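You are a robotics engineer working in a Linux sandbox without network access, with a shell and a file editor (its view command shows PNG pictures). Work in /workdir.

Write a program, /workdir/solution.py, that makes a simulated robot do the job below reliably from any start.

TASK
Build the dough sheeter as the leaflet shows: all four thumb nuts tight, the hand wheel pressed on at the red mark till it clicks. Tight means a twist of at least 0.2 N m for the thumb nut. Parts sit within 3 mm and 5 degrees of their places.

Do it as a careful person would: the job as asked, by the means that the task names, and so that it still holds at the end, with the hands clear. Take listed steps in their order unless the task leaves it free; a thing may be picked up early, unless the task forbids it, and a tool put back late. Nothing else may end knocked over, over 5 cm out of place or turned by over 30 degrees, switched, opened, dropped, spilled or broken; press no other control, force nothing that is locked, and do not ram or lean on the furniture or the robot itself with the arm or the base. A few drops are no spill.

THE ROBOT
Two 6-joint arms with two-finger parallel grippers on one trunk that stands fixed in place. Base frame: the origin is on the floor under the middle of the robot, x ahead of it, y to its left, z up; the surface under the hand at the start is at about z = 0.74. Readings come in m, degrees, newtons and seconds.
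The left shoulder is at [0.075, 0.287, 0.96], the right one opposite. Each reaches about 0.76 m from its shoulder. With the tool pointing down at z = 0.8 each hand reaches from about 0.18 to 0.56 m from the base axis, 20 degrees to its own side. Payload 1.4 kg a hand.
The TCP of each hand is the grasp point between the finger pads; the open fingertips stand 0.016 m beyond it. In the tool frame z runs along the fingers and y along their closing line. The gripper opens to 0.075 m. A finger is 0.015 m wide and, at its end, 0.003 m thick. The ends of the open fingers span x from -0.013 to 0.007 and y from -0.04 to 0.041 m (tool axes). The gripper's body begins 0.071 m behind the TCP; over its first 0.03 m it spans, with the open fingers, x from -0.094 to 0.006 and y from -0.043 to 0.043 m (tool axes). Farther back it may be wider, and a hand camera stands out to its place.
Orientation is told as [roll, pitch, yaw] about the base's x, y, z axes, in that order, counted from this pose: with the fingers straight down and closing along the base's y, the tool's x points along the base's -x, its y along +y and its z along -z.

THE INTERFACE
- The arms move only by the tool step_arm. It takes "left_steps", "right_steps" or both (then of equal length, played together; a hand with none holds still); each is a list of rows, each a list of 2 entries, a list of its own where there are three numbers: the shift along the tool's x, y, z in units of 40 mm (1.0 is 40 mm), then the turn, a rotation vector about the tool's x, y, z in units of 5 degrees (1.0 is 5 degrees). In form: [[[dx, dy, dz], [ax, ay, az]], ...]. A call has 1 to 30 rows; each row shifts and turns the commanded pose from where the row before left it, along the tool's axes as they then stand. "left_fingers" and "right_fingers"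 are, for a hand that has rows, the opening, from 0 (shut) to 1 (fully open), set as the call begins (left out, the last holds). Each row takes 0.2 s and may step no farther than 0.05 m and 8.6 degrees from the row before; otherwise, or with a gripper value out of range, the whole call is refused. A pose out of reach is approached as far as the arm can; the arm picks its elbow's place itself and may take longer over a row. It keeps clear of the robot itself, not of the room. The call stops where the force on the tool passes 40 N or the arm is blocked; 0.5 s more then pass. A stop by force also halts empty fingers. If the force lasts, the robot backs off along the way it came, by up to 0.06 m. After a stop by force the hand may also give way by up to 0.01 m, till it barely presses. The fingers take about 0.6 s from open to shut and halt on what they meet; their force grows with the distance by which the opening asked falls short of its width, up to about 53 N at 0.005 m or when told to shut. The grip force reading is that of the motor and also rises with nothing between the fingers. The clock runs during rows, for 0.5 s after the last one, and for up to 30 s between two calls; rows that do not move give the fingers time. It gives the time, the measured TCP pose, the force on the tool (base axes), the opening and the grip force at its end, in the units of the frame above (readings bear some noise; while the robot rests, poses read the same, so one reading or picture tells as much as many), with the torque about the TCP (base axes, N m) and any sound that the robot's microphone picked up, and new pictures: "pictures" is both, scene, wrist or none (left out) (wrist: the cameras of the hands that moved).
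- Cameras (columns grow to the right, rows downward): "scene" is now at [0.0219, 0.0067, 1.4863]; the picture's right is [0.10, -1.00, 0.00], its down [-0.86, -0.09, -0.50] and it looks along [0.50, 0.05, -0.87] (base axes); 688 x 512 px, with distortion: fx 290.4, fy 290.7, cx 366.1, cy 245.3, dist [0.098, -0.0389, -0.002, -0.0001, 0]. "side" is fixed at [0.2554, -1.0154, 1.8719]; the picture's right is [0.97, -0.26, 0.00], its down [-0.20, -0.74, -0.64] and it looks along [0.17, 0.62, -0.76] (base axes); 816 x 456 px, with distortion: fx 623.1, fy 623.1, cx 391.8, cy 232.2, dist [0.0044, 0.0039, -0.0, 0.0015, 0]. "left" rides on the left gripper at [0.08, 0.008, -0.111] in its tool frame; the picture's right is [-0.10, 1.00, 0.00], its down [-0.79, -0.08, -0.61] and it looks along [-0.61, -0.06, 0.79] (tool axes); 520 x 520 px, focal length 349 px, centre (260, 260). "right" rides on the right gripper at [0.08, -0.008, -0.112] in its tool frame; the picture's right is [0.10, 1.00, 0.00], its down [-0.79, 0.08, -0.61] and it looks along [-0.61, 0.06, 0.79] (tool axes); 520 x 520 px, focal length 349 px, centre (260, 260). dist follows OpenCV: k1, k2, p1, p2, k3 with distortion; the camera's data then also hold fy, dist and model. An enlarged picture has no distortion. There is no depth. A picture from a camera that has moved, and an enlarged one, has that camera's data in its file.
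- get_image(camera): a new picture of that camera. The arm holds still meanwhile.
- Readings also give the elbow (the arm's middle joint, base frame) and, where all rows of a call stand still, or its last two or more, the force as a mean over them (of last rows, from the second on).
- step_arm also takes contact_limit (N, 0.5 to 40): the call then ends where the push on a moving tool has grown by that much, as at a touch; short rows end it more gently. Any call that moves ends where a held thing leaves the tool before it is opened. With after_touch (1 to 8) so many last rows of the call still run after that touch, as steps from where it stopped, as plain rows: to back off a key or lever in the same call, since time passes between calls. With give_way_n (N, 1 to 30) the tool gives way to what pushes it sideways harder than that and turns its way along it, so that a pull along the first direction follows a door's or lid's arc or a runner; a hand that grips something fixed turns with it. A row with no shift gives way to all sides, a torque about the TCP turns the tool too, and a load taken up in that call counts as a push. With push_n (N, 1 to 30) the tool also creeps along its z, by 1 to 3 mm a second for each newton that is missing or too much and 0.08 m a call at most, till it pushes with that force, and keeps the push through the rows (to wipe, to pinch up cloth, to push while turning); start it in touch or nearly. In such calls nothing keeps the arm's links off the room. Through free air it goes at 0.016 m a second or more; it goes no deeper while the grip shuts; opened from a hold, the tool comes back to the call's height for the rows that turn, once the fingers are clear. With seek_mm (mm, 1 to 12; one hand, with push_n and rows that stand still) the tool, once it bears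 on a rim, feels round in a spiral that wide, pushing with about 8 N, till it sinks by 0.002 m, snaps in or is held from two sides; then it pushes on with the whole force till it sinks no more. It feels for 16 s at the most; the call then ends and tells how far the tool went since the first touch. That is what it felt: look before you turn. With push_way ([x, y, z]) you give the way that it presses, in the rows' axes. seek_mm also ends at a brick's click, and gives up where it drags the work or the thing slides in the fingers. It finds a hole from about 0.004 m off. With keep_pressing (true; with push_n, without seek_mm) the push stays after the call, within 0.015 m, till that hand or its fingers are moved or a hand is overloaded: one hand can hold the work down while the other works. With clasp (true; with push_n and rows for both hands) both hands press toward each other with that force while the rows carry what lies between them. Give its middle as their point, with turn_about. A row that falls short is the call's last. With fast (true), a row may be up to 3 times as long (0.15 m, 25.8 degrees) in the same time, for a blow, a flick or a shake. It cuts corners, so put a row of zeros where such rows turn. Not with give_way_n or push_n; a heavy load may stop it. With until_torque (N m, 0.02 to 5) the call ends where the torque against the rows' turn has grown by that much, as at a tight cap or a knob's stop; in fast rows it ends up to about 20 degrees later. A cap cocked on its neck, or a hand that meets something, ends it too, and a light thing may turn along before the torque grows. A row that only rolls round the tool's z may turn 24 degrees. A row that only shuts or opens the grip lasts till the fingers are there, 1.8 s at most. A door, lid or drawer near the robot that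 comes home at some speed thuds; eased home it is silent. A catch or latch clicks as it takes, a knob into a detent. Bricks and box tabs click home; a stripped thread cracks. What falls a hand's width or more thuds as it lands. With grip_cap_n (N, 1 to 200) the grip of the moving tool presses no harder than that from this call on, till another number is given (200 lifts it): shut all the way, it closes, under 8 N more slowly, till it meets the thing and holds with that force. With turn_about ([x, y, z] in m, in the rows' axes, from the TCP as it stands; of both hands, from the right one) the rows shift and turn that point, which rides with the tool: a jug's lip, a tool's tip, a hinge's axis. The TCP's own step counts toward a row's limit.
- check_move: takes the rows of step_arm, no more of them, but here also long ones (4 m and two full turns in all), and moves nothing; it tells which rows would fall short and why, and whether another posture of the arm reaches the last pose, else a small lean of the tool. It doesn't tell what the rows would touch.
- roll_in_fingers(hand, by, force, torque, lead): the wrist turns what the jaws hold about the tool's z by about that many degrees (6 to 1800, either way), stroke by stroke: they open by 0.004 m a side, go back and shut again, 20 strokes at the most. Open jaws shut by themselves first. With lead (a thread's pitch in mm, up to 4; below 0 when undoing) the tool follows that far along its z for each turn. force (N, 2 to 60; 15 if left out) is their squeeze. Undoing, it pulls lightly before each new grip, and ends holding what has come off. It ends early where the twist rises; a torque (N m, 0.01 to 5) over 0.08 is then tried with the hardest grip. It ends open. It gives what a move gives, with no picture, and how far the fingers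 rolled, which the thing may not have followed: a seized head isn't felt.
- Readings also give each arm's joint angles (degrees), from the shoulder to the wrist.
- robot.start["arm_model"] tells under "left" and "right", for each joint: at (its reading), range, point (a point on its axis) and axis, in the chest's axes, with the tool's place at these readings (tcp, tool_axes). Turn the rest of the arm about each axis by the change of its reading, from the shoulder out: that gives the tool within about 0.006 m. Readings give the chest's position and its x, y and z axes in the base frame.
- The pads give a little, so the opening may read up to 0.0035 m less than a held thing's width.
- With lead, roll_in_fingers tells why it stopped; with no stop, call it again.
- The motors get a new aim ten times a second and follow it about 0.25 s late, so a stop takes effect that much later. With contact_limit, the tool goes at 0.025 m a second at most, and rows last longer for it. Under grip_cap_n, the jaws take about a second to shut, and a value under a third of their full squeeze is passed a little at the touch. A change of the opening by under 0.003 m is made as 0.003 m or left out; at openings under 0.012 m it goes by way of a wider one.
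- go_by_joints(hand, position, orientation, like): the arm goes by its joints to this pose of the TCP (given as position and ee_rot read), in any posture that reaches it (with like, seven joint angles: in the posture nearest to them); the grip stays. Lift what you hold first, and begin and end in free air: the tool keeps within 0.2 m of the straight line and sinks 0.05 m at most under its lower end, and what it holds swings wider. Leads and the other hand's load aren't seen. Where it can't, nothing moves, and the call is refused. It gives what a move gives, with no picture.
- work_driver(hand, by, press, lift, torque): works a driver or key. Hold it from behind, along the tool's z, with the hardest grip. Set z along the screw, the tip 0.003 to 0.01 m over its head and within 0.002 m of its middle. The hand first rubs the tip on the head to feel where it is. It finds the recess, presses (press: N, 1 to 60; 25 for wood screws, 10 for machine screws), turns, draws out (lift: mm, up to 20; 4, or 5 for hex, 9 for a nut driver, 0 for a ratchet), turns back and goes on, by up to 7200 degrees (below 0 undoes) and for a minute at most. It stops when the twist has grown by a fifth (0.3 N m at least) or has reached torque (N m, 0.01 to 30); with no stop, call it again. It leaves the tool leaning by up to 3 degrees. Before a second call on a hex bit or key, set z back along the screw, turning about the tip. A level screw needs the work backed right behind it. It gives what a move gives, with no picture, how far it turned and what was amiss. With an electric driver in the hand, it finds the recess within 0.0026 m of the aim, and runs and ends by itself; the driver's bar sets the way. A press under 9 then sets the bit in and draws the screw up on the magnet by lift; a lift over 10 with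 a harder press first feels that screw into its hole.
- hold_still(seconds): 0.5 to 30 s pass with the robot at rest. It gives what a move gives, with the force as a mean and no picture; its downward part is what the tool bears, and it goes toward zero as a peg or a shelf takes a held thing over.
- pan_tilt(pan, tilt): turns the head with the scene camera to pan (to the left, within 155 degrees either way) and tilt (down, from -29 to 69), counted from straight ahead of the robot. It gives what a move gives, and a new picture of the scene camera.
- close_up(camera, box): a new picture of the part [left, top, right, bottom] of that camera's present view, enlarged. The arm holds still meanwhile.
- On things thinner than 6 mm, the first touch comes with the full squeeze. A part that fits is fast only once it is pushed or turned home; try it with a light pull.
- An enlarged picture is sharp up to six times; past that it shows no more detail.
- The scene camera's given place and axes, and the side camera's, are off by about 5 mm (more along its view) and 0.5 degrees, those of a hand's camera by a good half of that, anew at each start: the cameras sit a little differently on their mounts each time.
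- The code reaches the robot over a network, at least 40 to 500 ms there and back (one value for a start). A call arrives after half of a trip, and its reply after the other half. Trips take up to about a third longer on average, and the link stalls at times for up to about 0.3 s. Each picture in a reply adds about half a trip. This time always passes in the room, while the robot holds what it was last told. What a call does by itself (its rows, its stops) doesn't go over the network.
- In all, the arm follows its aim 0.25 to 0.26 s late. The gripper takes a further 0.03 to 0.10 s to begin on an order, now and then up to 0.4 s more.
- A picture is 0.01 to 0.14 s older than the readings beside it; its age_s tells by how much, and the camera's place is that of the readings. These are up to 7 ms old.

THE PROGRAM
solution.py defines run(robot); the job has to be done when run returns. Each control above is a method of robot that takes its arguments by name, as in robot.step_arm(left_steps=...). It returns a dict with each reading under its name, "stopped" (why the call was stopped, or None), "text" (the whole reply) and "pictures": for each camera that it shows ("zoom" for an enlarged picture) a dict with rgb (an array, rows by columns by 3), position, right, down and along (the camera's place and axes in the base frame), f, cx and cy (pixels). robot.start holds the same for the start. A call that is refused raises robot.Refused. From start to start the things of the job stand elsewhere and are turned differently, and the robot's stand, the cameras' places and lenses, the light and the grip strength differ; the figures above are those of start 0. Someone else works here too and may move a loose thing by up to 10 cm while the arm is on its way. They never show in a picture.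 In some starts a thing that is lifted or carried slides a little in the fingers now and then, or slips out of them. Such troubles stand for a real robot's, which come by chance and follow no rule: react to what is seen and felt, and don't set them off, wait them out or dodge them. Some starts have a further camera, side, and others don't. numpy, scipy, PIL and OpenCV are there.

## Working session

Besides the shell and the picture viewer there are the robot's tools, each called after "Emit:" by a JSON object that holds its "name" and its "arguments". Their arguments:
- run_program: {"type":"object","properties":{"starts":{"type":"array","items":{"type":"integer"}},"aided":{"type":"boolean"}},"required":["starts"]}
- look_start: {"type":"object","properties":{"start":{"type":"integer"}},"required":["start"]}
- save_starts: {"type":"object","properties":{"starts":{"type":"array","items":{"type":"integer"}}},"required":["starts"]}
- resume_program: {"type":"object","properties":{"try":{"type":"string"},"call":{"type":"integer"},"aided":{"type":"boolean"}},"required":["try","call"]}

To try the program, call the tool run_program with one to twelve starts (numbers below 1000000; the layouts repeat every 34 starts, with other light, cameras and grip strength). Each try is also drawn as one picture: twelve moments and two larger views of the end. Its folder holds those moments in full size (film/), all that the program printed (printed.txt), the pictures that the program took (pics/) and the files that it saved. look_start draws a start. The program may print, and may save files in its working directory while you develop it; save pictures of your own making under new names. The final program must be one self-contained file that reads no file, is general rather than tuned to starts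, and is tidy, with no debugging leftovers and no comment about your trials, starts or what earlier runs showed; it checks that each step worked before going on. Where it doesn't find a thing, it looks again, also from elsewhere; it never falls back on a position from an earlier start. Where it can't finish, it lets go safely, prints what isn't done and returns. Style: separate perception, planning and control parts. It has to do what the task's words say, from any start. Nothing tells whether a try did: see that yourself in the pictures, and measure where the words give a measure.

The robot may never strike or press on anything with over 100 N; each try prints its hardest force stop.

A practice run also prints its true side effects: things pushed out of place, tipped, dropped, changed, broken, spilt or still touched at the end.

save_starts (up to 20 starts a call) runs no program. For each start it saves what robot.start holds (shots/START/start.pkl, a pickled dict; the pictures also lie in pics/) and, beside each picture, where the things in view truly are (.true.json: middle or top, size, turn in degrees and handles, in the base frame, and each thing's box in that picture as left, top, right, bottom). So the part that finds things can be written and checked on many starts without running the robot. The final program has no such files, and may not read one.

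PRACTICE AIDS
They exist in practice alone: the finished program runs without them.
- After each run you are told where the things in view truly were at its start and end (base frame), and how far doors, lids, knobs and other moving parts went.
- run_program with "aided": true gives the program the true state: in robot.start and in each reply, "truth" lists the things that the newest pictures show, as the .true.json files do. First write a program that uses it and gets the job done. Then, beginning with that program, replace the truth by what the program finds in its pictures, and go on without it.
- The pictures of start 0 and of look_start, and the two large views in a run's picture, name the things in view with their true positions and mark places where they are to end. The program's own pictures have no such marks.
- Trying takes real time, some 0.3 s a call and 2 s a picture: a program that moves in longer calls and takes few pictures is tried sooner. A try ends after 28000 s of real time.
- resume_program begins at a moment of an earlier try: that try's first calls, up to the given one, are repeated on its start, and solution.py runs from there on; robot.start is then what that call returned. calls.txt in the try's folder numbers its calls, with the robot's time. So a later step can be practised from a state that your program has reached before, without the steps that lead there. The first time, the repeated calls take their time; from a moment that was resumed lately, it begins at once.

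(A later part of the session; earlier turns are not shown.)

View /tmp/a.png

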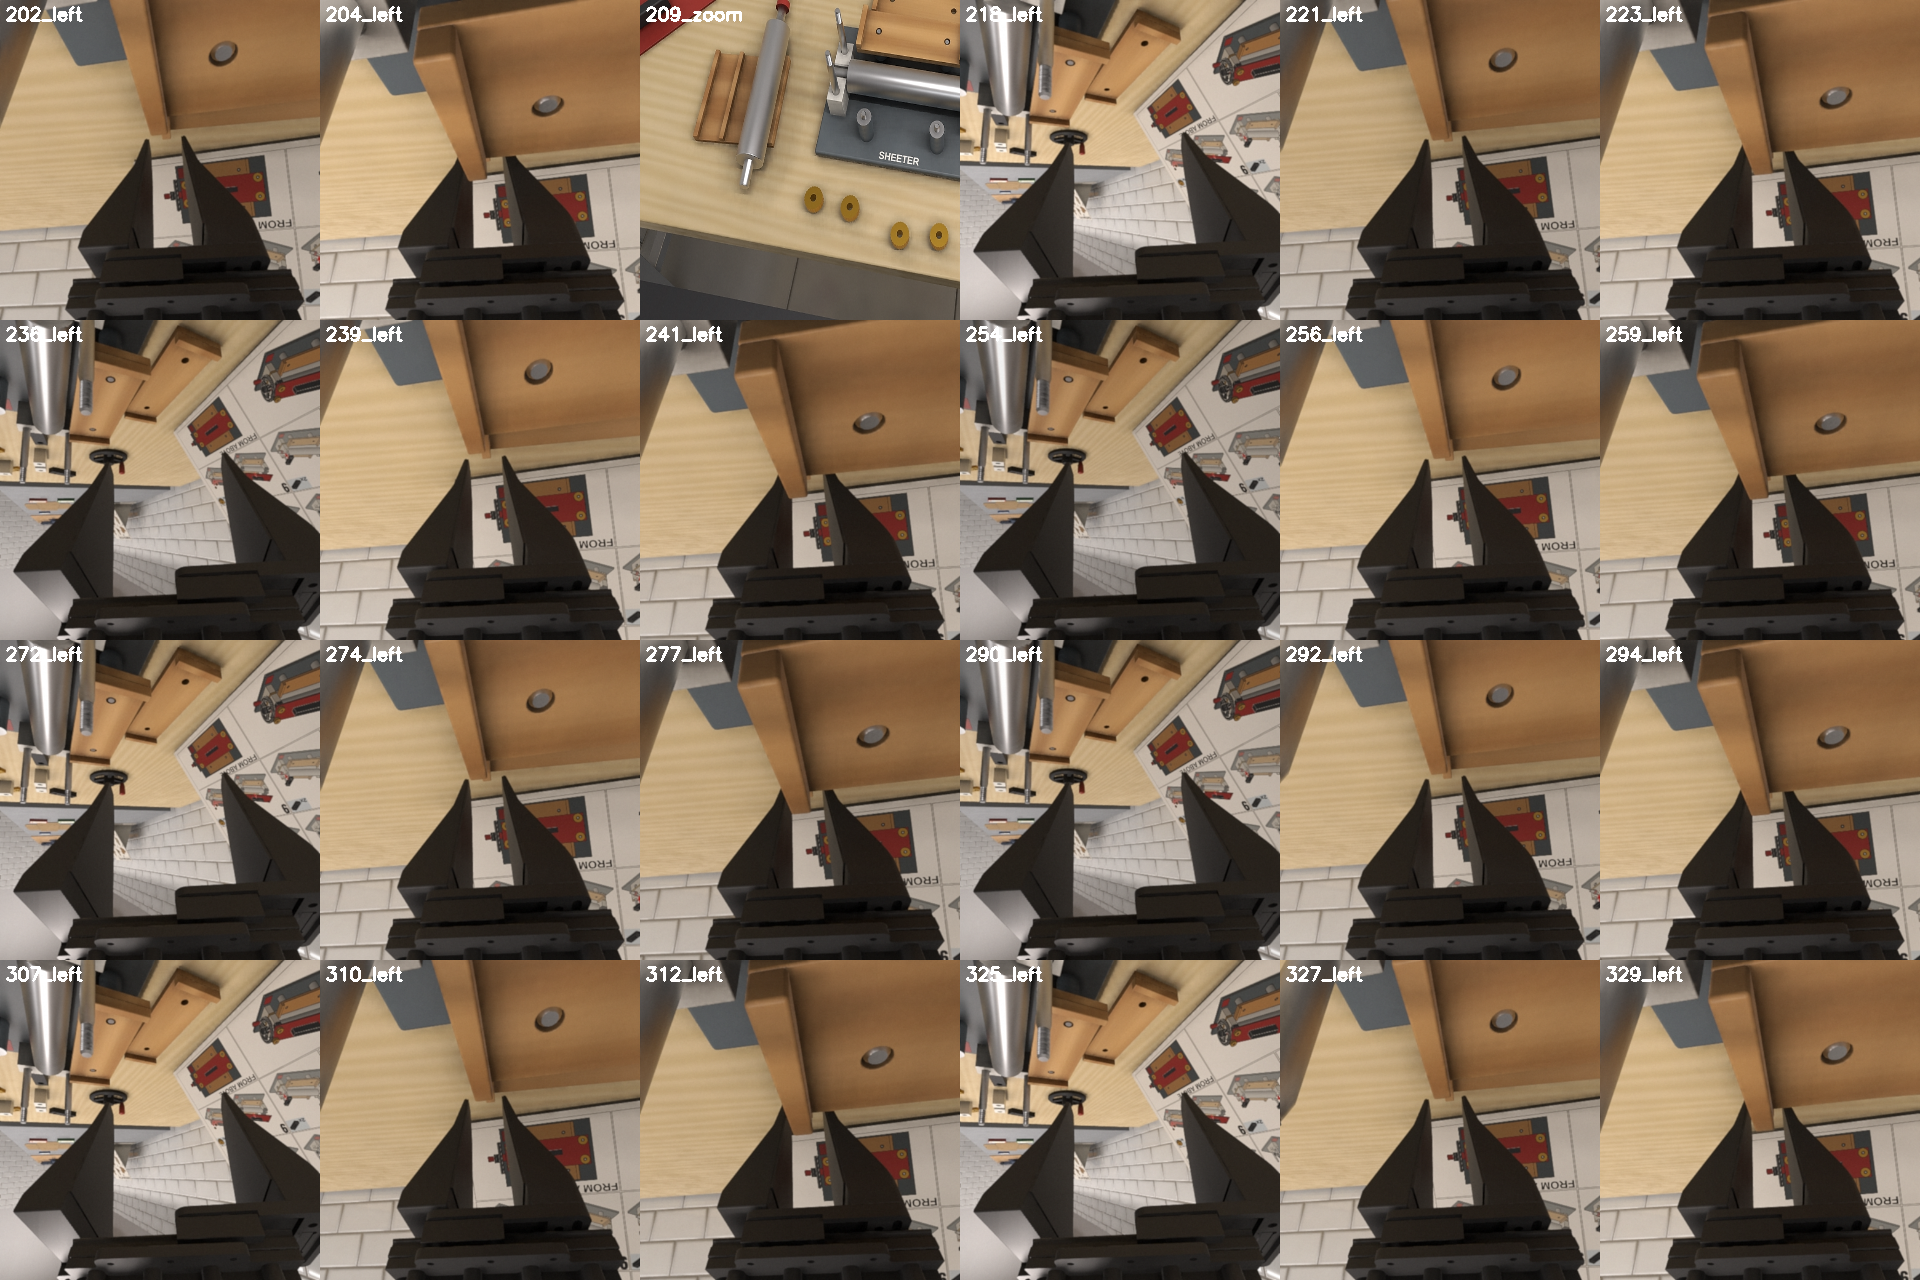

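```bash
cd /workdir; sed -n '/^# One leg/,/^# A stroke/p' src/g_plan.py; grep -n "FOUND_SHARE" src/*.py | cut -c1-170
```

```text
# One leg of a part's way: a hand takes it by a grasp and brings it to goal, its seat or else a spot on the table.
Leg = collections.namedtuple('Leg', 'cost hand grasp lying goal drop final')
LIFT, ROOM, SAFE_INLAND = 35 * MM, 0.12, 0.13


class Planner:
    """Chooses hands and grasps for bringing one part to its seat, straight or by way of a free spot on the table."""

    def __init__(self, world, models, part, without=(), grasps=None):
        self.world, self.models, self.part = world, models, part
        self.terrain = Terrain([other for other in world.standing(but=part) if other not in without])
        self.grasps = grasps or grasps_of(part.kind) + (all_round_grasps(part.kind) if part.state == 'loose' and part.askew else [])
        self.poses = np.array([grasp.pose for grasp in self.grasps])
        self.widths = np.array([grasp.width for grasp in self.grasps])
        self.costs = np.array([grasp.cost for grasp in self.grasps])

    def reach_costs(self, hand, poses, *shifts, least=ROOM, sway=0.0):
        """What it costs to reach the poses, also shifted; sway is the cost of an arm that is stretched all the way."""
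        joints, rooms = zip(*(self.models[hand].joints_for(poses + frame(shift) - np.eye(4)) for shift in ((0, 0, 0),) + shifts))
        room = np.minimum(np.minimum.reduce(rooms), 1)
        costs = 2 * (1 - room) ** 3 + 0.25 * (1 / np.maximum(room, ROOM) - 1) + sway * unsteadiness(joints[0])
        return np.where(room > least, costs, np.inf)

    def crowd_costs(self, hand, poses, openings, drop=0.0, sag=0.0):
        """What it costs to have the hand so near to other things, and how far above the poses it had best stop."""
        costs, drops = np.full(len(poses), np.inf), np.zeros(len(poses))
        q = self.models[hand].joints_for(poses)[0]
        openings = np.minimum(openings, FULL_OPENING)
        for opening in np.unique(openings):
            for rows in np.array_split(np.flatnonzero(openings == opening), len(poses) // 200 + 1):
                if len(rows):
                    lifts = np.maximum(self.terrain.hand_lifts(self.models[hand], q[rows], opening, sag=sag), 0)
                    each = np.where(lifts <= drop, Terrain.MARGIN_COSTS + lifts / 0.02, np.inf)
                    costs[rows], drops[rows] = each.min(1), lifts[np.arange(len(rows)), each.argmin(1)]
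        return costs, drops

    def picks(self, hand, lying):
        """For each grasp, the cost of taking the part where it lies so, and the part's pose that this goes by."""
        alike = lying @ spins(2, range(0, 360, 15) if self.part.kind == 'nut' else [0])
        poses = alike[:, None] @ self.poses
        slope = np.abs(poses[..., 2, 1])
        costs = np.where(slope < 0.65, self.reach_costs(hand, poses, LIFT * UP, sway=1), np.inf)
        k, g = np.nonzero(np.isfinite(costs))
        costs[k, g] += self.crowd_costs(hand, poses[k, g], self.widths[g] + FINGER_GAP)[0]
        k, g = np.nonzero(np.isfinite(costs) & (slope > 0.1))
        above = frames(poses[k, g, :3, 3] + 0.025 * way_out(poses[k, g]), poses[k, g, :3, :3])
        costs[k, g] += self.crowd_costs(hand, above, self.widths[g] + FINGER_GAP)[0] + slope[k, g]
        return costs.min(0) + self.costs + self.grudges(hand), alike[costs.argmin(0)]

    def grudges(self, hand):
        """Extra costs for grasps like those that have failed on this part."""
        costs = np.zeros(len(self.poses))
        for failed in self.part.failures:
            if failed.hand == hand:
                costs += 0.5 + 2.5 * (np.abs(self.poses - failed.grasp.pose)[:, :3, :3].max((1, 2)) < 0.15)
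        return costs

    def mounts(self, hand, seat):
        """For each grasp, the cost of mounting the part by it, the pose that it gets, and the height to let it go at."""
        rises = np.tan(np.abs(seat.leans) * DEG) * BEARING_EDGE.get(seat.kind, 0)
        leaning = frames(np.outer(rises, UP), turns_about(0, seat.leans * DEG))
        goals = (self.world.base.pose @ seat.poses[:, None] @ leaning).reshape(-1, 4, 4)
        poses = goals[:, None] @ self.poses
        costs, drops = self.reach_costs(hand, poses, self.world.base.pose[:3, :3] @ seat.entry, sway=3), np.zeros(poses.shape[:2])
        costs += np.tile(0.1 * np.abs(seat.leans) + 0.004 * seat.leans ** 2, len(seat.poses))[:, None]
        costs[:, [not grasp.firm for grasp in self.grasps]] = np.inf
        k, g = np.nonzero(np.isfinite(costs))
        crowd, drops[k, g] = self.crowd_costs(hand, poses[k, g], self.widths[g] + RELEASE_GAP, seat.drop)
        costs[k, g] += crowd
        best = costs.argmin(0)
        return costs.min(0), goals[best], drops[best, np.arange(len(best))]

    def free_spots(self):
        """Poses on the table at which the part would lie clear of other things, and what each costs for its nearness to
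        them and to the table's edge."""
        shape, terrain = self.part.shape, self.terrain
        places = np.array(list(itertools.product(np.arange(0.2, 0.66, 0.015), np.arange(-0.5, 0.82, 0.015), [TABLE_Z])))
        places = places[(self.world.inland(places) > 0.02) & (terrain.maps[-1][terrain.cells(places)] < TABLE_Z)]
        spots = all_of(frames(places, np.eye(3)), spins(2, np.arange(0, 360, 22.5)))
        rim = thinned(shape.sparse_skin[shape.sparse_skin[:, 2] < shape.low[2] + 4 * MM], 150)
        corners = np.array(list(itertools.product(*zip(shape.low, shape.high))))
        rim, corners = (np.einsum('nij,kj->nki', spots[:, :3, :3], points) + spots[:, None, :3, 3] for points in (rim, corners))
        near = (terrain.maps[3:, terrain.cells(rim)] > TABLE_Z).any(2)
        costs = 0.8 * near.sum(0) + 12 * np.maximum(SAFE_INLAND - self.world.inland(spots[:, :3, 3]), 0)
        free = ~near[0] & (self.world.inland(corners).min(1) > 3 * MM)
        return spots[free], costs[free]

    def tips(self, rot):
        """By which angles the part may be tipped when it is let go, and yet fall on the face that rot gives."""
        angles = (11,) if rot[2, 2] < 1 else (11, 22, 40, 50, 58, 65) if self.part.kind in ('wheel', 'board') else (11, 22)
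        return 0, *angles, *(-angle for angle in angles)

    def lays(self, rot, tips=(0,)):
        """For each grasp, the cost and the pose with which the part can be laid on the table on the face that rot gives.

        It may be let go tipped by one of the angles tips.
        """
        kind = self.part.kind
        tipped = [(abs(tip), grounded(kind, turns_about(axis, tip * DEG) @ rot)) for tip in tips for axis in range(1 + bool(tip))]
        alike = SPOKES if kind == 'wheel' and rot[2, 2] == 1 else ALIKE[kind][::max(len(ALIKE[kind]) // 4, 1)]
        poses = all_of(np.array([pose for _, pose in tipped]), alike)
        tools, hand = poses[:, None] @ self.poses, hand_points('left', 50)
        hand = hand[(np.abs(hand[:, 1]) < 26 * MM) & (hand[:, 1] > 20 * MM) | (hand[:, 0] > 0.06)]
        heights = tools[..., 2, :3].astype(np.float32) @ hand.T.astype(np.float32) + tools[..., 2, 3:].astype(np.float32)
        body = heights[..., hand[:, 2] < -0.04].min(-1)
        costs = np.where((heights.min(-1) > 0.3 * MM) & (body > 4 * MM) & (np.abs(tools[..., 2, 1]) < 0.18), 0.008 / np.maximum(body, MM), np.inf)
        costs += 0.08 * np.repeat([tip for tip, _ in tipped], len(alike))[:, None]
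        return costs.min(0), poses[costs.argmin(0)]

    def spot_costs(self, spots, usable, lays, count=10):
        """Rough costs of each spot with the best few grasps of each hand: (hand, grasp number, tool poses, costs)."""
        options = []
        for hand, costs in usable.items():
            costs = costs + lays[0]
            for g in np.argsort(costs)[:min(count, np.isfinite(costs).sum())]:
                poses = spots @ (lays[1][g] @ self.poses[g])
                options.append((hand, g, poses, self.reach_costs(hand, poses, LIFT * UP) + costs[g]))
        return options

    def refine(self, options, rows):
        """The best of the options at some of the spots, now with regard to the things around them."""
        costs = np.array([option[3][rows] for option in options])
        for row, (hand, g, poses, _) in zip(costs, options):
            open_ = np.isfinite(row)
            row[open_] += self.crowd_costs(hand, poses[rows][open_], np.full(open_.sum(), self.widths[g] + FINGER_GAP))[0]
        return costs.min(0), costs.argmin(0)

    def by_way_of_table(self, picks, onward, rot, shun=None):
        """The leg that lays the part, on the face that rot gives, on the spot from which it goes on best."""
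        spots, way = self.free_spots()
        way += 1.5 * np.linalg.norm(spots[:, :2, 3] - self.part.at[:2], axis=1)
        if shun is not None:
            away = np.linalg.norm(spots[:, None, :2, 3] - shun[:, :2], axis=2).min(1) > 0.11 + self.part.shape.high[0]
            spots, way = spots[away], way[away]
        lays = self.lays(rot, self.tips(rot) if self.part.askew else (0,))
        first = self.spot_costs(spots, {hand: pick[0] for hand, pick in picks.items()}, lays)
        second = self.spot_costs(spots, onward, self.lays(rot))
        if not first or not second:
            return None
        rough = np.min([option[3] for option in first], 0) + np.min([option[3] for option in second], 0)
        order = np.argsort(rough + way)[:np.isfinite(rough).sum()]
        rows = np.r_[order[:40], thinned(order[40:], 120)].astype(int)
        if not len(rows):
            return None
        (there, choice), (further, _) = self.refine(first, rows), self.refine(second, rows)
        costs = there + further + way[rows]
        best = np.argmin(costs)
        hand, g = first[choice[best]][:2]
        return Leg(costs[best] + 2, hand, self.grasps[g], picks[hand][1][g], spots[rows[best]] @ lays[1][g], 0, False)

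    def resting_place(self, hand):
        """A pose on a free spot in which a hand can lay the part down by the planner's only grasp, or None."""
        held = {hand: (np.zeros(1), [self.part.pose])}
        legs = (self.by_way_of_table(held, {hand: np.zeros(1)}, rot) for _, rot in FACES[self.part.kind])
        return next((leg.goal for leg in legs if leg), None)

    def easing_leg(self, goal):
        """The leg for a part that is on the studs above goal already; it is let go where it is taken."""
        legs = []
        for hand in SIDE:
            costs, lying = self.picks(hand, self.part.pose)
            g = np.argmin(costs)
            legs.append(Leg(costs[g], hand, self.grasps[g], lying[g], goal, max(self.part.at[2] - goal[2, 3], 0), True))
        return cheapest(legs)

    def next_leg(self, seat, shun=None):
        """The first leg of the best way to the seat, or None where no hand can take the part.

        With shun, the leg only takes the part well away from these points.
        """
        picks = {hand: self.picks(hand, self.part.pose) for hand in SIDE}
        mounts = {hand: self.mounts(hand, seat) for hand in SIDE}
        legs = []
        for hand in SIDE if shun is None else ():
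            (take, lying), (put, goals, drops) = picks[hand], mounts[hand]
            g = np.argmin(take + put)
            legs.append(Leg(take[g] + put[g], hand, self.grasps[g], lying[g], goals[g], drops[g], True))
        onward = {hand: mount[0] + self.costs for hand, mount in mounts.items()}
        least = min(costs.min() for costs in onward.values()) + min(pick[0].min() for pick in picks.values())
        if cheapest(legs) is None or cheapest(legs).cost > least + 2.5 and self.part.kind not in ROLLERS:
            legs.append(self.by_way_of_table(picks, onward, np.eye(3), shun))
        faces, turns = FACES[self.part.kind], nearest_rest(self.part.kind, self.part.pose)[0]
        for count in range(1, turns + 1):
            if cheapest(legs) is None:
                nearer = np.min([self.lays(rot, self.tips(rot))[0] for less, rot in faces if less < count], 0) + self.costs
                legs += [self.by_way_of_table(picks, dict.fromkeys(SIDE, nearer), rot, shun) for same, rot in faces if same == count]
        return cheapest(legs)


def cheapest(plans, limit=np.inf):
    return min((plan for plan in plans if plan and plan.cost < limit), key=lambda plan: plan.cost, default=None)


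Glance = collections.namedtuple('Glance', 'cost hand joints')


def plan_glance(world, arms, point, height, eyes):
    """A posture, with the fingers above height, from which a hand's camera sees a point from another side than the eyes."""
    terrain, glances = Terrain(world.standing()), []
    rots = np.array([tool_turned(yaw * DEG, tilt * DEG) for yaw in range(0, 360, 20) for tilt in (-20, 0, 20, 40)])
    poses = np.vstack([frames(point - rots @ (0, 0, 1) * (height + more - point[2]) / -rots[:, 2:, 2], rots) for more in (0, 0.04, 0.08)])
    for hand, arm in arms.items():
        q, room = arm.model.joints_for(poses)
        rows = np.flatnonzero(room > 0.3)
        for k in rows[terrain.hand_lifts(arm.model, q[rows], FULL_OPENING)[:, -1] <= 0] if len(rows) else ():
            eye, ball = (poses[k] @ arm.eye.mount)[:3, 3], point + 15 * MM * BALL[::4] * (1, 1, 0.3)
            hidden = np.any([part.shape.hides(carry(inverse(part.pose), eye), carry(inverse(part.pose), ball)) for part in world.standing()], 0)
            alike = max(unit(eye - point) @ unit(other - point) for other in eyes)
            cost = 4 * hidden.mean() + 8 * max(alike - 0.75, 0) + 8 * np.linalg.norm(eye - point) + 1 - min(room[k], 1) + 0.7 * (not arm.calibrated)
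            glances.append(Glance(cost, hand, q[k]))
    return cheapest(glances)


# A stroke for screwing: the hand, the tool's pose on the nut at its start, the angle by which it then turns clockwise,
src/e_survey.py:28:FOUND_SHARE = 0.5
src/e_survey.py:163:            if share > FOUND_SHARE and len(found) < count and not is_taken(pose, known + [(SHAPES[kind], p) for p in found]):
src/f_track.py:237:    if view.shares.get(focus, 0) > FOUND_SHARE:
src/f_track.py:252:        if share > max(best, FOUND_SHARE + 0.1) and not is_taken(pose, others):
src/f_track.py:345:        if max(shares) > FOUND_SHARE:
src/f_track.py:347:            seen = shifted(seen, ((pivot - seen)[:3, 3] @ ray) * ray * (view.base_share > FOUND_SHARE))
src/i_job.py:192:            if self.look(arm, part).shares.get(part, 0) < FOUND_SHARE:
src/i_job.py:293:        if stopped or part.askew or self.look(arm, part).shares.get(part, 0) < FOUND_SHARE:
src/j_steps.py:115:            there = self.look(arm, part).shares.get(part, 0) > FOUND_SHARE or self.head_bears_out(part)
src/j_steps.py:130:        return not place_camera(view, self.world.standing(), (), HeadEye.DOUBT, part) or view.shares.get(part, 1) > FOUND_SHARE
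```

```bash
cd /workdir; cat src/h_control.py; cat dev/mk.sh; cat dev/build_dev.py; cat dev/main_dev.py; ls dev
```

```text
# ======================================================================================
# Control: moving an arm to true poses
# ======================================================================================

class Setback(Exception):
    """A step did not go as planned."""


TROUBLES = (Setback, ValueError, LookupError, ArithmeticError, cv2.error)


class Link:
    """The robot's controls, with its latest readings."""

    def __init__(self, robot):
        self.robot, self.reading, self.heard = robot, robot.start, ''

    def call(self, control, **arguments):
        try:
            reply = getattr(self.robot, control)(**arguments)
        except self.robot.Refused as refusal:
            raise Setback(f'{control} was refused: {refusal}')
        if 'left_position' in reply:
            self.reading = reply
        self.heard += str(reply.get('heard') or '')
        return reply


def rows_through(poses):
    steps = [inverse(a) @ b for a, b in zip(poses, poses[1:])]
    return [[(step[:3, 3] / 0.04).tolist(), (vector_of(step[:3, :3]) / (5 * DEG)).tolist()] for step in steps]


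STILL = [[0.0, 0.0, 0.0], [0.0, 0.0, 0.0]]


class Arm:
    def __init__(self, link, hand):
        self.link, self.hand = link, hand
        self.model = ArmModel(hand)
        self.eye = HandEye(hand, self.model, link.reading)
        self.part, self.grip, self.leg, self.calibrated = None, None, None, False

    def reads(self, name):
        return self.link.reading[f'{self.hand}_{name}']

    @property
    def joints(self):
        return read_joints(self.hand, self.link.reading)

    @property
    def pose(self):
        return self.model.true_pose(self.joints, read_pose(self.hand, self.link.reading))

    @property
    def opening(self):
        return self.reads('gripper_width')

    def step(self, rows, opening=None, **options):
        """Plays the rows; tells why they were stopped, if they were."""
        if opening is not None:
            options[self.hand + '_fingers'] = float(np.clip(opening / FULL_OPENING, 0, 1))
        for k in range(0, len(rows), 30):
            before = self.joints
            stopped = self.link.call('step_arm', **{self.hand + '_steps': rows[k:k + 30]}, **options)['stopped']
            self.model.travel(self.joints - before)
            if self.part and abs(self.opening - self.leg.grasp.width) > 5.5 * MM:
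                self.part.state, self.part.pose, self.part = 'lost', self.pose @ self.grip, None
                raise Setback('the part slipped out of the fingers')
            if stopped:
                return stopped
        return None

    def follow(self, q, pace, **options):
        """Goes along finely spaced joint angles, starting and stopping gently; pace is the share of the top speed."""
        poses = arm_chain(self.hand, q).tool
        shifts, turns = np.transpose(list(map(gap_between, poses, poses[1:])))
        bends = np.abs(np.diff(q[:, 2])) * np.sqrt(unsteadiness(q[1:]))
        lengths = np.r_[0, np.cumsum(np.maximum.reduce([shifts / 0.04, turns / (7 * DEG), bends / (3 * DEG)]) + 1e-6)]
        count = int(np.ceil(lengths[-1] / pace))
        if count > 1:
            count += 2
        speeds = np.minimum(np.minimum(np.arange(count), np.arange(count)[::-1]) + 1, 3)
        marks = np.cumsum(speeds) / speeds.sum() * lengths[-1]
        q = np.column_stack([np.interp(marks, lengths, column) for column in q.T])
        rows = rows_through([read_pose(self.hand, self.link.reading), *arm_chain(self.hand, q).tool])
        return self.step(rows + [STILL] * int(9 * np.sqrt(unsteadiness(q[-1]))), **options)

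    def swing(self, waypoints, pace=0.9, **options):
        return self.follow(joint_path(waypoints, 2 * DEG), pace, **options)

    def glide(self, pose, pace=0.3, **options):
        """Takes the tool straight to a true pose."""
        start = self.pose
        twist = twist_between(start, pose)
        q, room = self.model.joints_for(np.array([nudged(start, k * twist) for k in np.linspace(0, 1, 9)]))
        if room[-1] < -0.1:
            raise Setback('a pose is out of reach')
        return self.follow(q, pace, **options)

    def settle(self, pose, within=0.8 * MM, tries=3):
        """Glides to a pose and works off what the soft joints leave over."""
        for _ in range(tries):
            if is_near(self.pose, pose, within):
                return
            if self.glide(pose):
                raise Setback('the hand met something')

    def set_opening(self, opening, **options):
        return self.step([STILL], opening, **options)

    def nudge(self, shifts, press=None, way=-UP):
        """Shifts the commanded pose row by row, whatever holds the tool back; with press, pushes along way meanwhile."""
        axes = self.pose[:3, :3]
        options = {'push_n': press, 'push_way': (way @ axes).tolist()} if press else {}
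        return self.step([[(shift @ axes / 0.04).tolist(), STILL[1]] for shift in shifts], **options)

    def twirl(self, poses, opening):
        """Opens or shuts the fingers, then shifts the commanded pose briskly as from one of the true poses to the next."""
        read = arm_chain(self.hand, self.model.joints_for(poses)[0]).tool
        return self.step([STILL] + rows_through(read), opening, fast=True)

    def turn_about(self, point, angle):
        """Turns the commanded pose a little about the upright through a point, and waits for the readings to settle."""
        turn = frame(point, rot_z(angle)) @ frame(-point)
        return self.step(rows_through([self.pose, turn @ self.pose]) + [STILL] * 2)
#!/bin/bash
# mk.sh RUN CK END : resume script
R=$(ls -d /workdir/runs/$1* | head -1)
cat > /workdir/solution.py <<F
import sys
sys.path.insert(0,'/workdir/dev')
from harness import *
def run(robot):
    play(load(robot,'$R/ck_$2.pkl'),$2,$3)
F
echo $(basename $R) $(grep "CHECKPOINT $2 " $R/log.txt | head -1)
# one file: sources + logging harness
import glob,re
src=''.join(open(f).read() for f in sorted(glob.glob('/workdir/src/*.py')))
core=open('/workdir/dev/core.py').read()
core=core[core.index('np.set_printoptions'):core.index('def truth(s)')]
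h=open('/workdir/dev/harness.py').read().replace('from core import *\n','').replace('import core, traceback','import traceback')
main=open('/workdir/dev/main_dev.py').read(); main=main[main.index('def run'):]
open('/workdir/solution.py','w').write("import os\nos.environ['OMP_NUM_THREADS']=os.environ['OPENBLAS_NUM_THREADS']='1'\nimport pickle,time\n"+src+'\n'+core+'\n'+h+'\n'+main)
import sys
sys.path.insert(0,'/workdir/dev')
from harness import *
def run(robot):
    STRESSED=[[0.2917, 0.2652, 1.0229], [0.2971, 0.1532, 1.0231], [0.2967, 0.1527, 1.0234], [0.258, 0.0911, 1.0232]]
    start=int(os.getcwd().split('start')[-1].split('/')[0]) if 'start' in os.getcwd() else -1
    log('START',start,os.getcwd())
    if (start%34 in (14,17,3,0) if start>=0 else any(np.allclose(robot.start['left_position'],p,atol=1e-3) for p in STRESSED)):
        rng=np.random.default_rng(abs(start)); wi=Job.work_in
        def work_in(self,arm,goal,way,meets,stop):
            k=arm.part.kind; sg=rng.choice([-1,1]); a=rng.uniform(0,6.28)
            if k in('guard','board'): e=frame((0,sg*1.2*MM,0),rot_z(rng.choice([-1,1])*(0.7 if k=='guard' else 1.3)*DEG))
            elif k in ROLLERS: e=frame((sg*3*MM,0,0)) if k=='plain' or rng.random()<0.7 else np.eye(4)
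            elif k=='wheel' or rng.random()<0.5: e=np.eye(4)
            else: e=frame((1.5*MM*np.cos(a),1.5*MM*np.sin(a),0))
            log('STRESS',k,tw(twist_between(np.eye(4),e)))
            return wi(self,arm,goal@e,way,meets,stop)
        Job.work_in=work_in; pb=Job.pass_blocks
        def pass_blocks(self,arm,goal):
            e=frame((rng.choice([-1,1])*2*MM,0,0)); log('STRESS pass',tw(twist_between(np.eye(4),e))); g=pb(self,arm,goal@e); return goal if rng.random()<2 else g
        Job.pass_blocks=pass_blocks
    w=Job(robot); w.prepare()
    pickle.dump((w.world.outline,[(p.kind,p.pose) for p in w.world.parts]),open('world.pkl','wb'))
    play(w)
__pycache__
_all.py
build.py
build_dev.py
ck.py
cl.sh
core.py
e41.py
e42.py
e43.py
ed.py
h1.py
h2.py
hang_data.py
hang_show.py
hang_test.py
harness.py
k1.py
k2.py
k3.py
k4.py
kin.py
lg.sh
ln.sh
main_dev.py
main_dev0.py
main_flip.py
main_noscrew.py
mk.sh
models0.py
ov.py
p1.py
p2.py
pic.py
r1.py
setup_flip.py
sheet.py
st1.py
st2.py
st3.py
st4.py
sv.py
t1.py
t10.py
t11.py
t12.py
t13.py
t14.py
t15.py
t16.py
t17.py
t18.py
t19.py
t2.py
t3.py
t4.py
t5.py
t6.py
t7.py
t8.py
t9.py
xlib.py
```

```bash
cd /workdir; python3 - <<'E'
import glob,os
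for d in ['044_start20','044_start24','045_start3066','044_start28','045_start7157']:
    fs=sorted((os.path.basename(f)[:-4] for f in glob.glob(f'runs/{d}/pics/*.png')),key=lambda f:int(f.split('_')[0]))
    out=[i for i in range(len(fs)-7) if all(f.endswith('zoom') for f in fs[i:i+8]) and not (i and fs[i-1].endswith('zoom') and int(fs[i].split('_')[0])-int(fs[i-1].split('_')[0])==1)]
    print(d,[(fs[i-2:i],fs[i]) for i in out]); print(open(f'runs/{d}/printed.txt').read())
E
```

```text
044_start20 [(['000_side', '004_scene'], '005_zoom'), (['068_right', '070_right'], '078_zoom'), (['679_left', '681_left'], '686_zoom')]
lower bearing block at the red mark: the part slipped out of the fingers
roller guard: a pose is out of reach
The sheeter is built.

044_start24 [(['000_side', '004_scene'], '005_zoom'), (['374_right', '384_right'], '387_zoom'), (['400_right', '402_right'], '407_zoom'), (['417_right', '419_right'], '424_zoom'), (['434_right', '436_right'], '447_zoom')]
gap spacer at the red mark: a pose is out of reach
gap spacer at the red mark: a pose is out of reach
The sheeter is built.

045_start3066 [(['000_side', '004_scene'], '005_zoom'), (['446_right', '448_right'], '454_zoom'), (['646_left', '648_left'], '651_zoom'), (['665_left', '667_left'], '673_zoom')]
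clamp bar at the red mark: the hand does not get to the part
thumb nut 3: the part is not where it was
thumb nut 3: the part slipped out of the fingers
The sheeter is built.

044_start28 [(['000_side', '004_scene'], '005_zoom'), (['064_left', '066_left'], '072_zoom'), (['422_left', '425_left'], '428_zoom')]
lower bearing block at the red mark: the part is not where it was
upper bearing block away from the red mark: the part is not seen in its seat
The sheeter is built.

045_start7157 [(['000_side', '004_scene'], '005_zoom'), (['087_right', '089_right'], '098_zoom'), (['361_right', '363_right'], '369_zoom'), (['743_left', '745_left'], '751_zoom'), (['944_left', '946_left'], '954_zoom')]
lower bearing block at the red mark: the part slipped out of the fingers
upper bearing block away from the red mark: the part slipped out of the fingers
thumb nut 2: the part slipped out of the fingers
thumb nut 4: the part slipped out of the fingers
thumb nut 4: stopped in row 1 (left hand): the held thing left the tool; the commanded pose is now the measured one
The sheeter is built.
```

```bash
cd /workdir; cat > /tmp/sel.py <<'E'
import glob,cv2,numpy as np,os,sys
tiles=[]
for spec in sys.argv[1:]:
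    d,a,b=spec.split(':')
    fs=sorted(glob.glob(f'runs/{d}/pics/*.png'),key=lambda f:int(os.path.basename(f).split('_')[0]))
    for f in fs:
        n=int(os.path.basename(f).split('_')[0])
        if int(a)<=n<=int(b) and 'zoom' not in f:
            t=cv2.resize(cv2.imread(f),(320,320))
            cv2.putText(t,f'{d[9:]}:{os.path.basename(f)[:-4]}',(5,20),0,0.6,(255,255,255),2)
            tiles.append(t)
while len(tiles)%6: tiles.append(tiles[0]*0)
cv2.imwrite('/tmp/a.png',np.vstack([np.hstack(tiles[i:i+6]) for i in range(0,len(tiles),6)]))
E
python3 /tmp/sel.py 044_start24:355:475 044_start20:670:705 045_start3066:440:465
```

```text
(no output)
```

View /tmp/a.png

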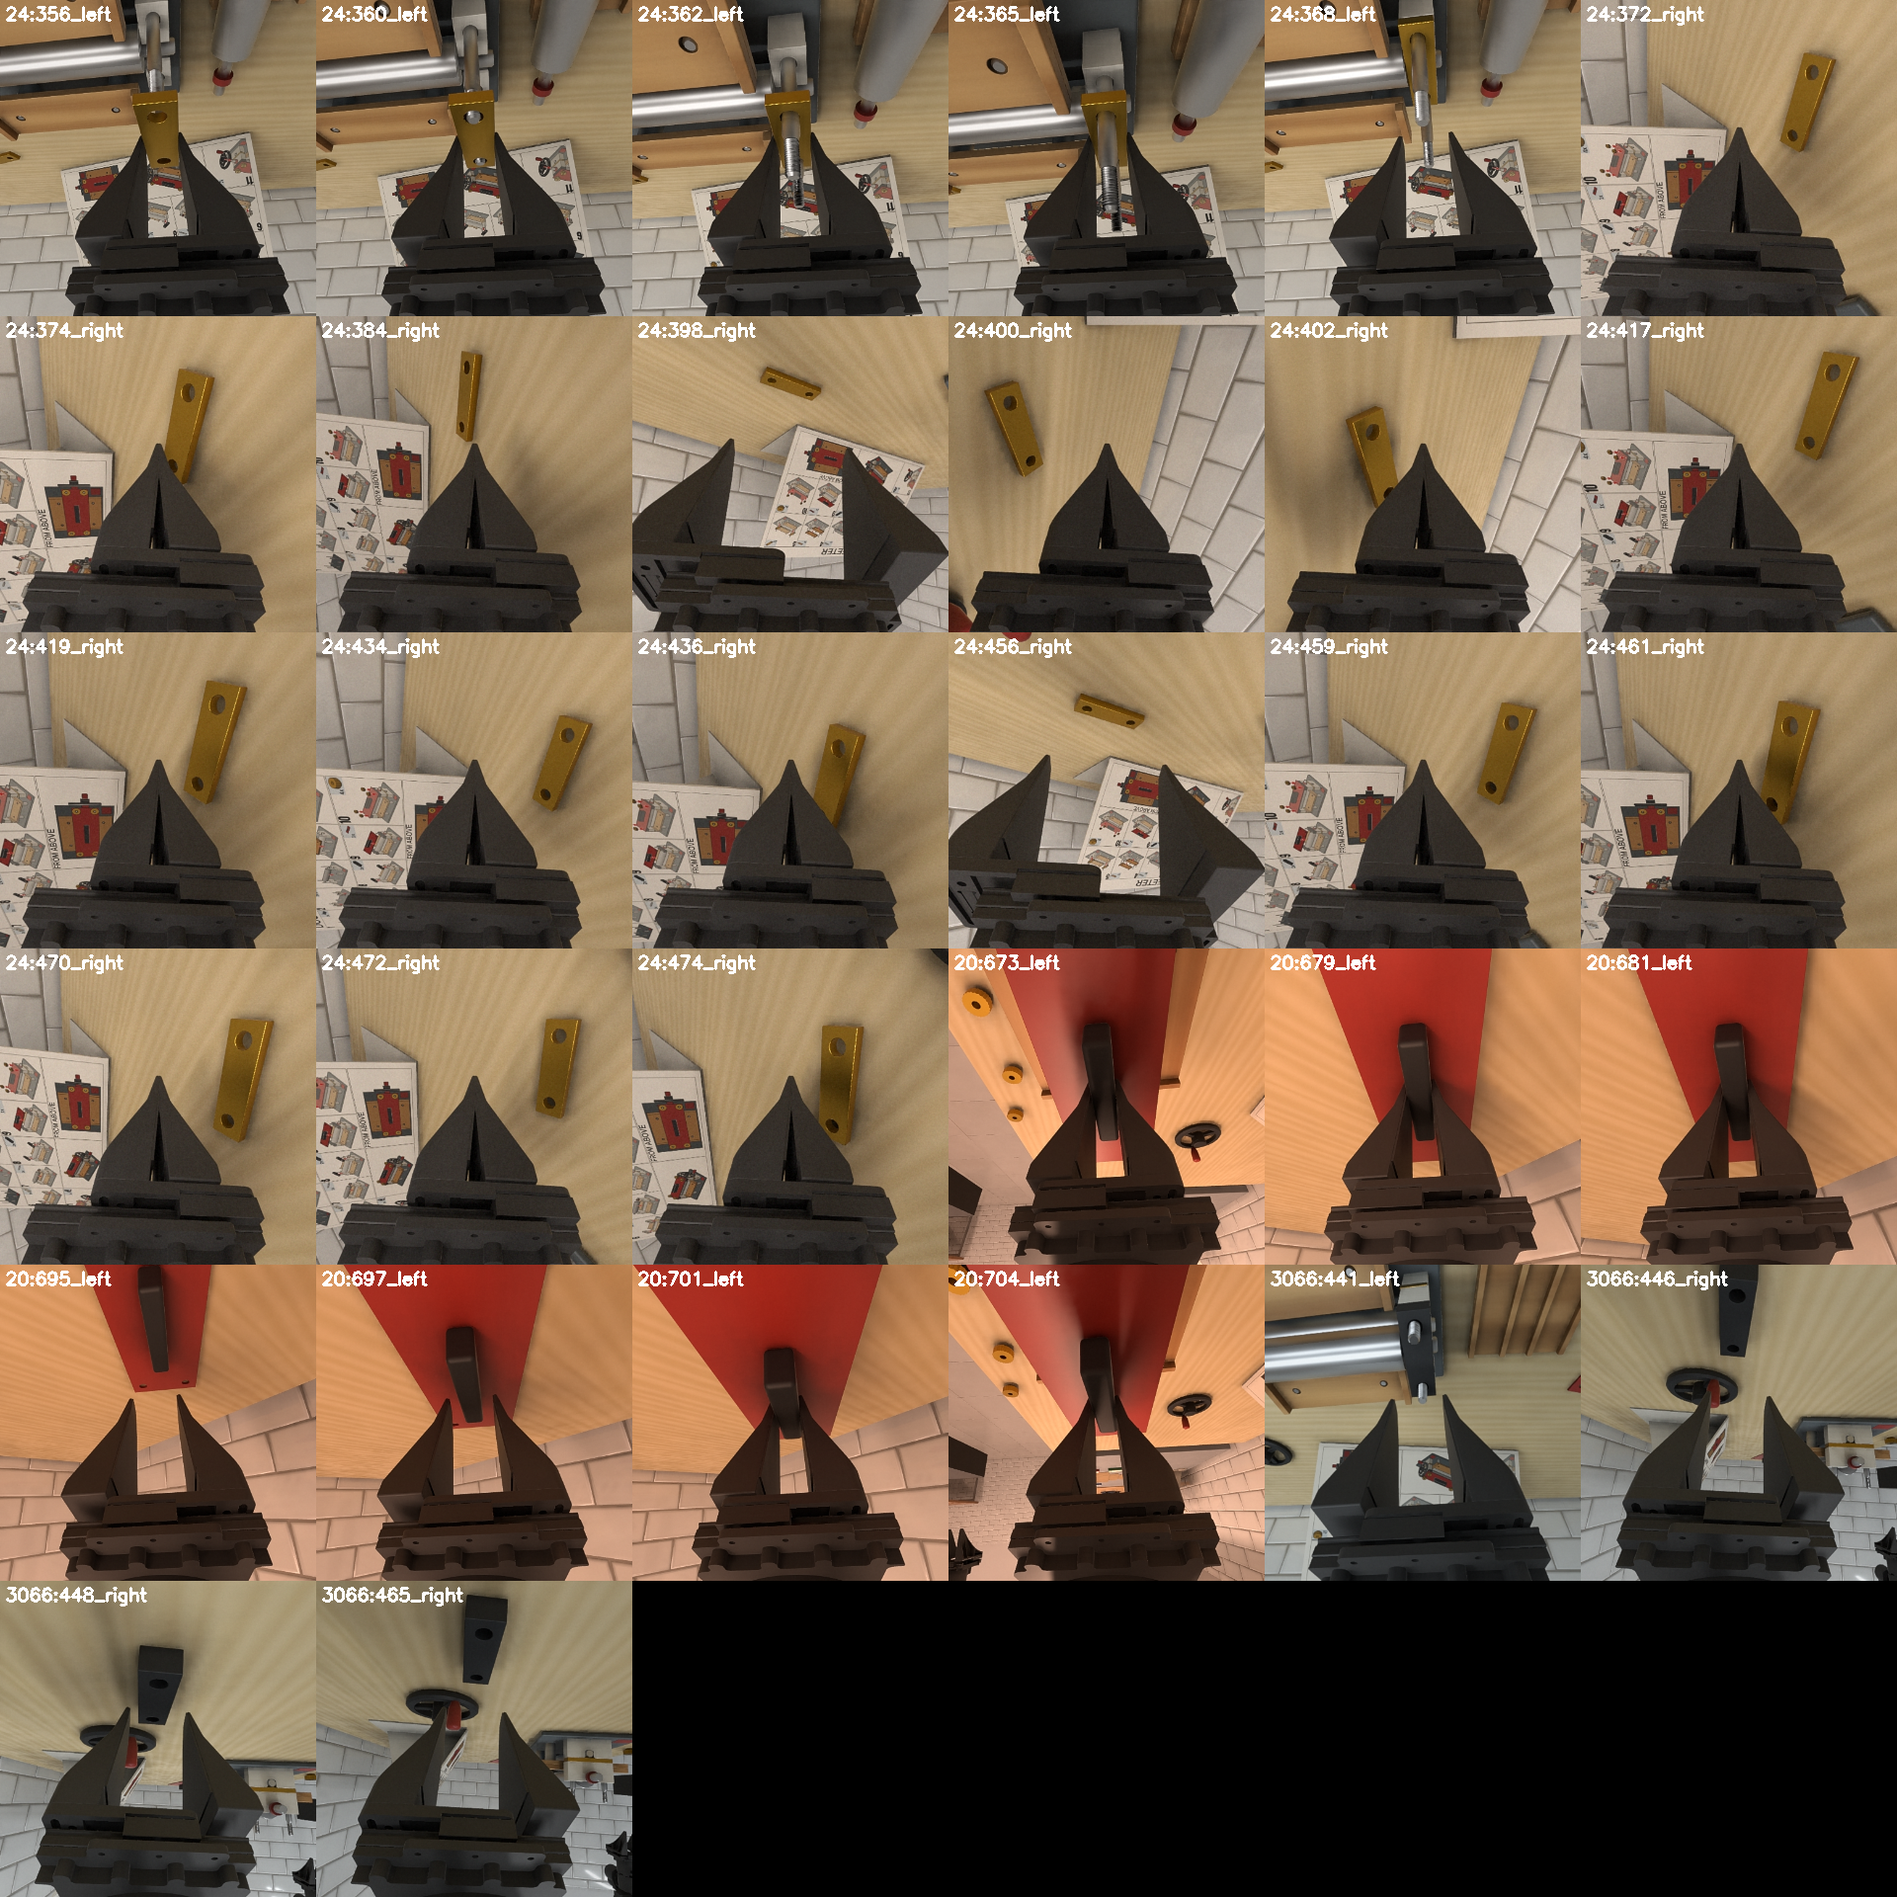

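```bash
cd /workdir/dev; export OMP_NUM_THREADS=1 PYTHONPATH=.:$PYTHONPATH; cat ../runs/045_start33/pics/204_left.json | cut -c1-600; echo; sed -n '/^class View/,/def project/p' ../src/d_vision.py; grep -n "def leaflet_steps" -A32 ../src/g_plan.py; grep -n "^def flat" -A4 ../src/*.py; sed -n 1,40p core.py
```

```text
{"position": [0.455, 0.0499, 0.8487], "right": [0.0849, 0.9962, 0.0195], "down": [0.4679, -0.0572, 0.882], "along": [0.8797, -0.0658, -0.4709], "f": 348.6, "cx": 260.0, "cy": 260.0, "age_s": 0.039}

class View:
    """A picture without distortion; pose is the camera's place as best known (x right, y down, z along)."""

    def __init__(self, picture, pose=None):
        self.rgb = picture['rgb']
        self.f, self.centre = picture['f'], np.array([picture['cx'], picture['cy']]) - 0.5
        self.given = frame(picture['position'], Rotation.from_matrix(
            np.column_stack([picture['right'], picture['down'], picture['along']])).as_matrix())
        self.pose = self.given if pose is None else pose
        self.size = np.array(self.rgb.shape[1::-1])
        self.smooth = cv2.GaussianBlur(self.rgb.astype(np.float32), (0, 0), 0.8)
        self.floor = 0.2 * float(np.percentile(self.smooth[::4, ::4].mean(2), 85)) + 5
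        self.blind = np.zeros(self.rgb.shape[:2], bool)
        self.maps, self.shares = (None, None), {}

    def pixels(self, local):
        return self.centre + self.f * local[..., :2] / np.maximum(local[..., 2:], 1e-3)

    def project(self, points):
218:def leaflet_steps():
219-    """The seats in the leaflet's order; the red mark lies on the base's -y side."""
220-    either = spins(2, (0, 180))
221-    rolled = spins(0, range(-40, 41, 10))
222-
223-    def on_studs(name, kind, height, drop):
224-        return [seat(f'{name} {where}', kind, (0, side * STUD_Y, height), 0, either, (0, 0, STUD_TOP + 9 - height), drop)
225-                for side, where in ((1, 'away from the red mark'), (-1, 'at the red mark'))]
226-
227-    upright = [frame(rot=rot_x(90 * DEG)) @ spin for spin in spins(2, range(-90, 270, 15))]
228-    return [*on_studs('lower bearing block', 'block', 12, 40),
229-            seat('plain roller', 'plain', (0, 0, 40), -90, [a @ b for a in either for b in rolled], (0, 0, 106)),
230-            *[seat(f'{where} dough board', 'board', (side * POST_X, 0, POST_TOP), 90, either, (0, 0, 24), 2, range(-24, 25, 3))
231-              for side, where in ((1, 'far'), (-1, 'near'))],
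232-            *on_studs('gap spacer', 'spacer', 48, 32), *on_studs('upper bearing block', 'block', 56, 8),
233-            seat('drive roller', 'drive', (0, 0, 84), -90, rolled, (0, 0, 62)),
234-            *on_studs('clamp bar', 'clamp', 92, 14),
235-            seat('roller guard', 'guard', (0, 0, 108), 90, either, (0, 0, 30), 0, range(-12, 13, 2)),
236-            *[seat(f'thumb nut {k + 1}', 'nut', (a * STUD_X, b * STUD_Y, 120), 0, spins(2, range(0, 360, 15)), (0, 0, 18), 2)
237-              for k, (a, b) in enumerate(((1, 1), (-1, -1), (1, -1), (-1, 1)))],
238-            seat('hand wheel', 'wheel', (0, -130, 84), 0, upright, (0, -32, 0))]
239-
240-
241-# One leg of a part's way: a hand takes it by a grasp and brings it to goal, its seat or else a spot on the table.
242-Leg = collections.namedtuple('Leg', 'cost hand grasp lying goal drop final')
243-LIFT, ROOM, SAFE_INLAND = 35 * MM, 0.12, 0.13
244-
245-
246-class Planner:
247-    """Chooses hands and grasps for bringing one part to its seat, straight or by way of a free spot on the table."""
248-
249-    def __init__(self, world, models, part, without=(), grasps=None):
250-        self.world, self.models, self.part = world, models, part
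../src/a_geom.py:79:def flat(x, y, yaw, z=TABLE_Z):
../src/a_geom.py-80-    return frame((x, y, z), rot_z(yaw))
../src/a_geom.py-81-
../src/a_geom.py-82-
../src/a_geom.py-83-def inverse(pose):
import sys,os,pickle,time
sys.path[:0]=['/workdir/src','/workdir/dev']
import glob
exec(compile(''.join(open(f).read() for f in sorted(glob.glob('/workdir/src/*.py'))),'/workdir/dev/_all.py','exec'))
open('/workdir/dev/_all.py','w').write(''.join(open(f).read() for f in sorted(glob.glob('/workdir/src/*.py'))))
from sheet import sheet
np.set_printoptions(precision=4,suppress=True,linewidth=170)
def draw(view,bodies,others=(),k=2,im=None,col=(0,255,0)):
    if im is None: im=cv2.resize(view.rgb,None,fx=k,fy=k,interpolation=cv2.INTER_CUBIC)
    p,t,_=view.visible_edges(bodies,others,most=5000)
    for u in view.project(p): cv2.circle(im,tuple(np.rint(((u+0.5)*k-0.5)*16).astype(int).tolist()),12,col,-1,cv2.LINE_AA,4)
    return im
import json
KIND={'sheeter base':'base','bearing block':'block','gap spacer':'spacer','clamp bar':'clamp','dough board':'board','plain roller':'plain','drive roller':'drive','roller guard':'guard','thumb nut':'nut','hand wheel':'wheel'}
def truth(s):
    th={}
    for f in glob.glob(f'/workdir/shots/{s}/pics/*.true.json'):
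        for t in json.load(open(f))['things']: th[(t['name'],tuple(t['centre']))]=t
    out=[]
    for (n,c),t in sorted(th.items()):
        k=KIND[n]; a=(t['yaw']+(0 if k in('board','guard') else 90))*DEG
        p=flat(c[0],c[1],a,0.766 if k in('plain','drive') else 0.74)
        if k=='drive': p=p@frame((-0.0145,0,0))
        out.append((k,p))
    return out
```

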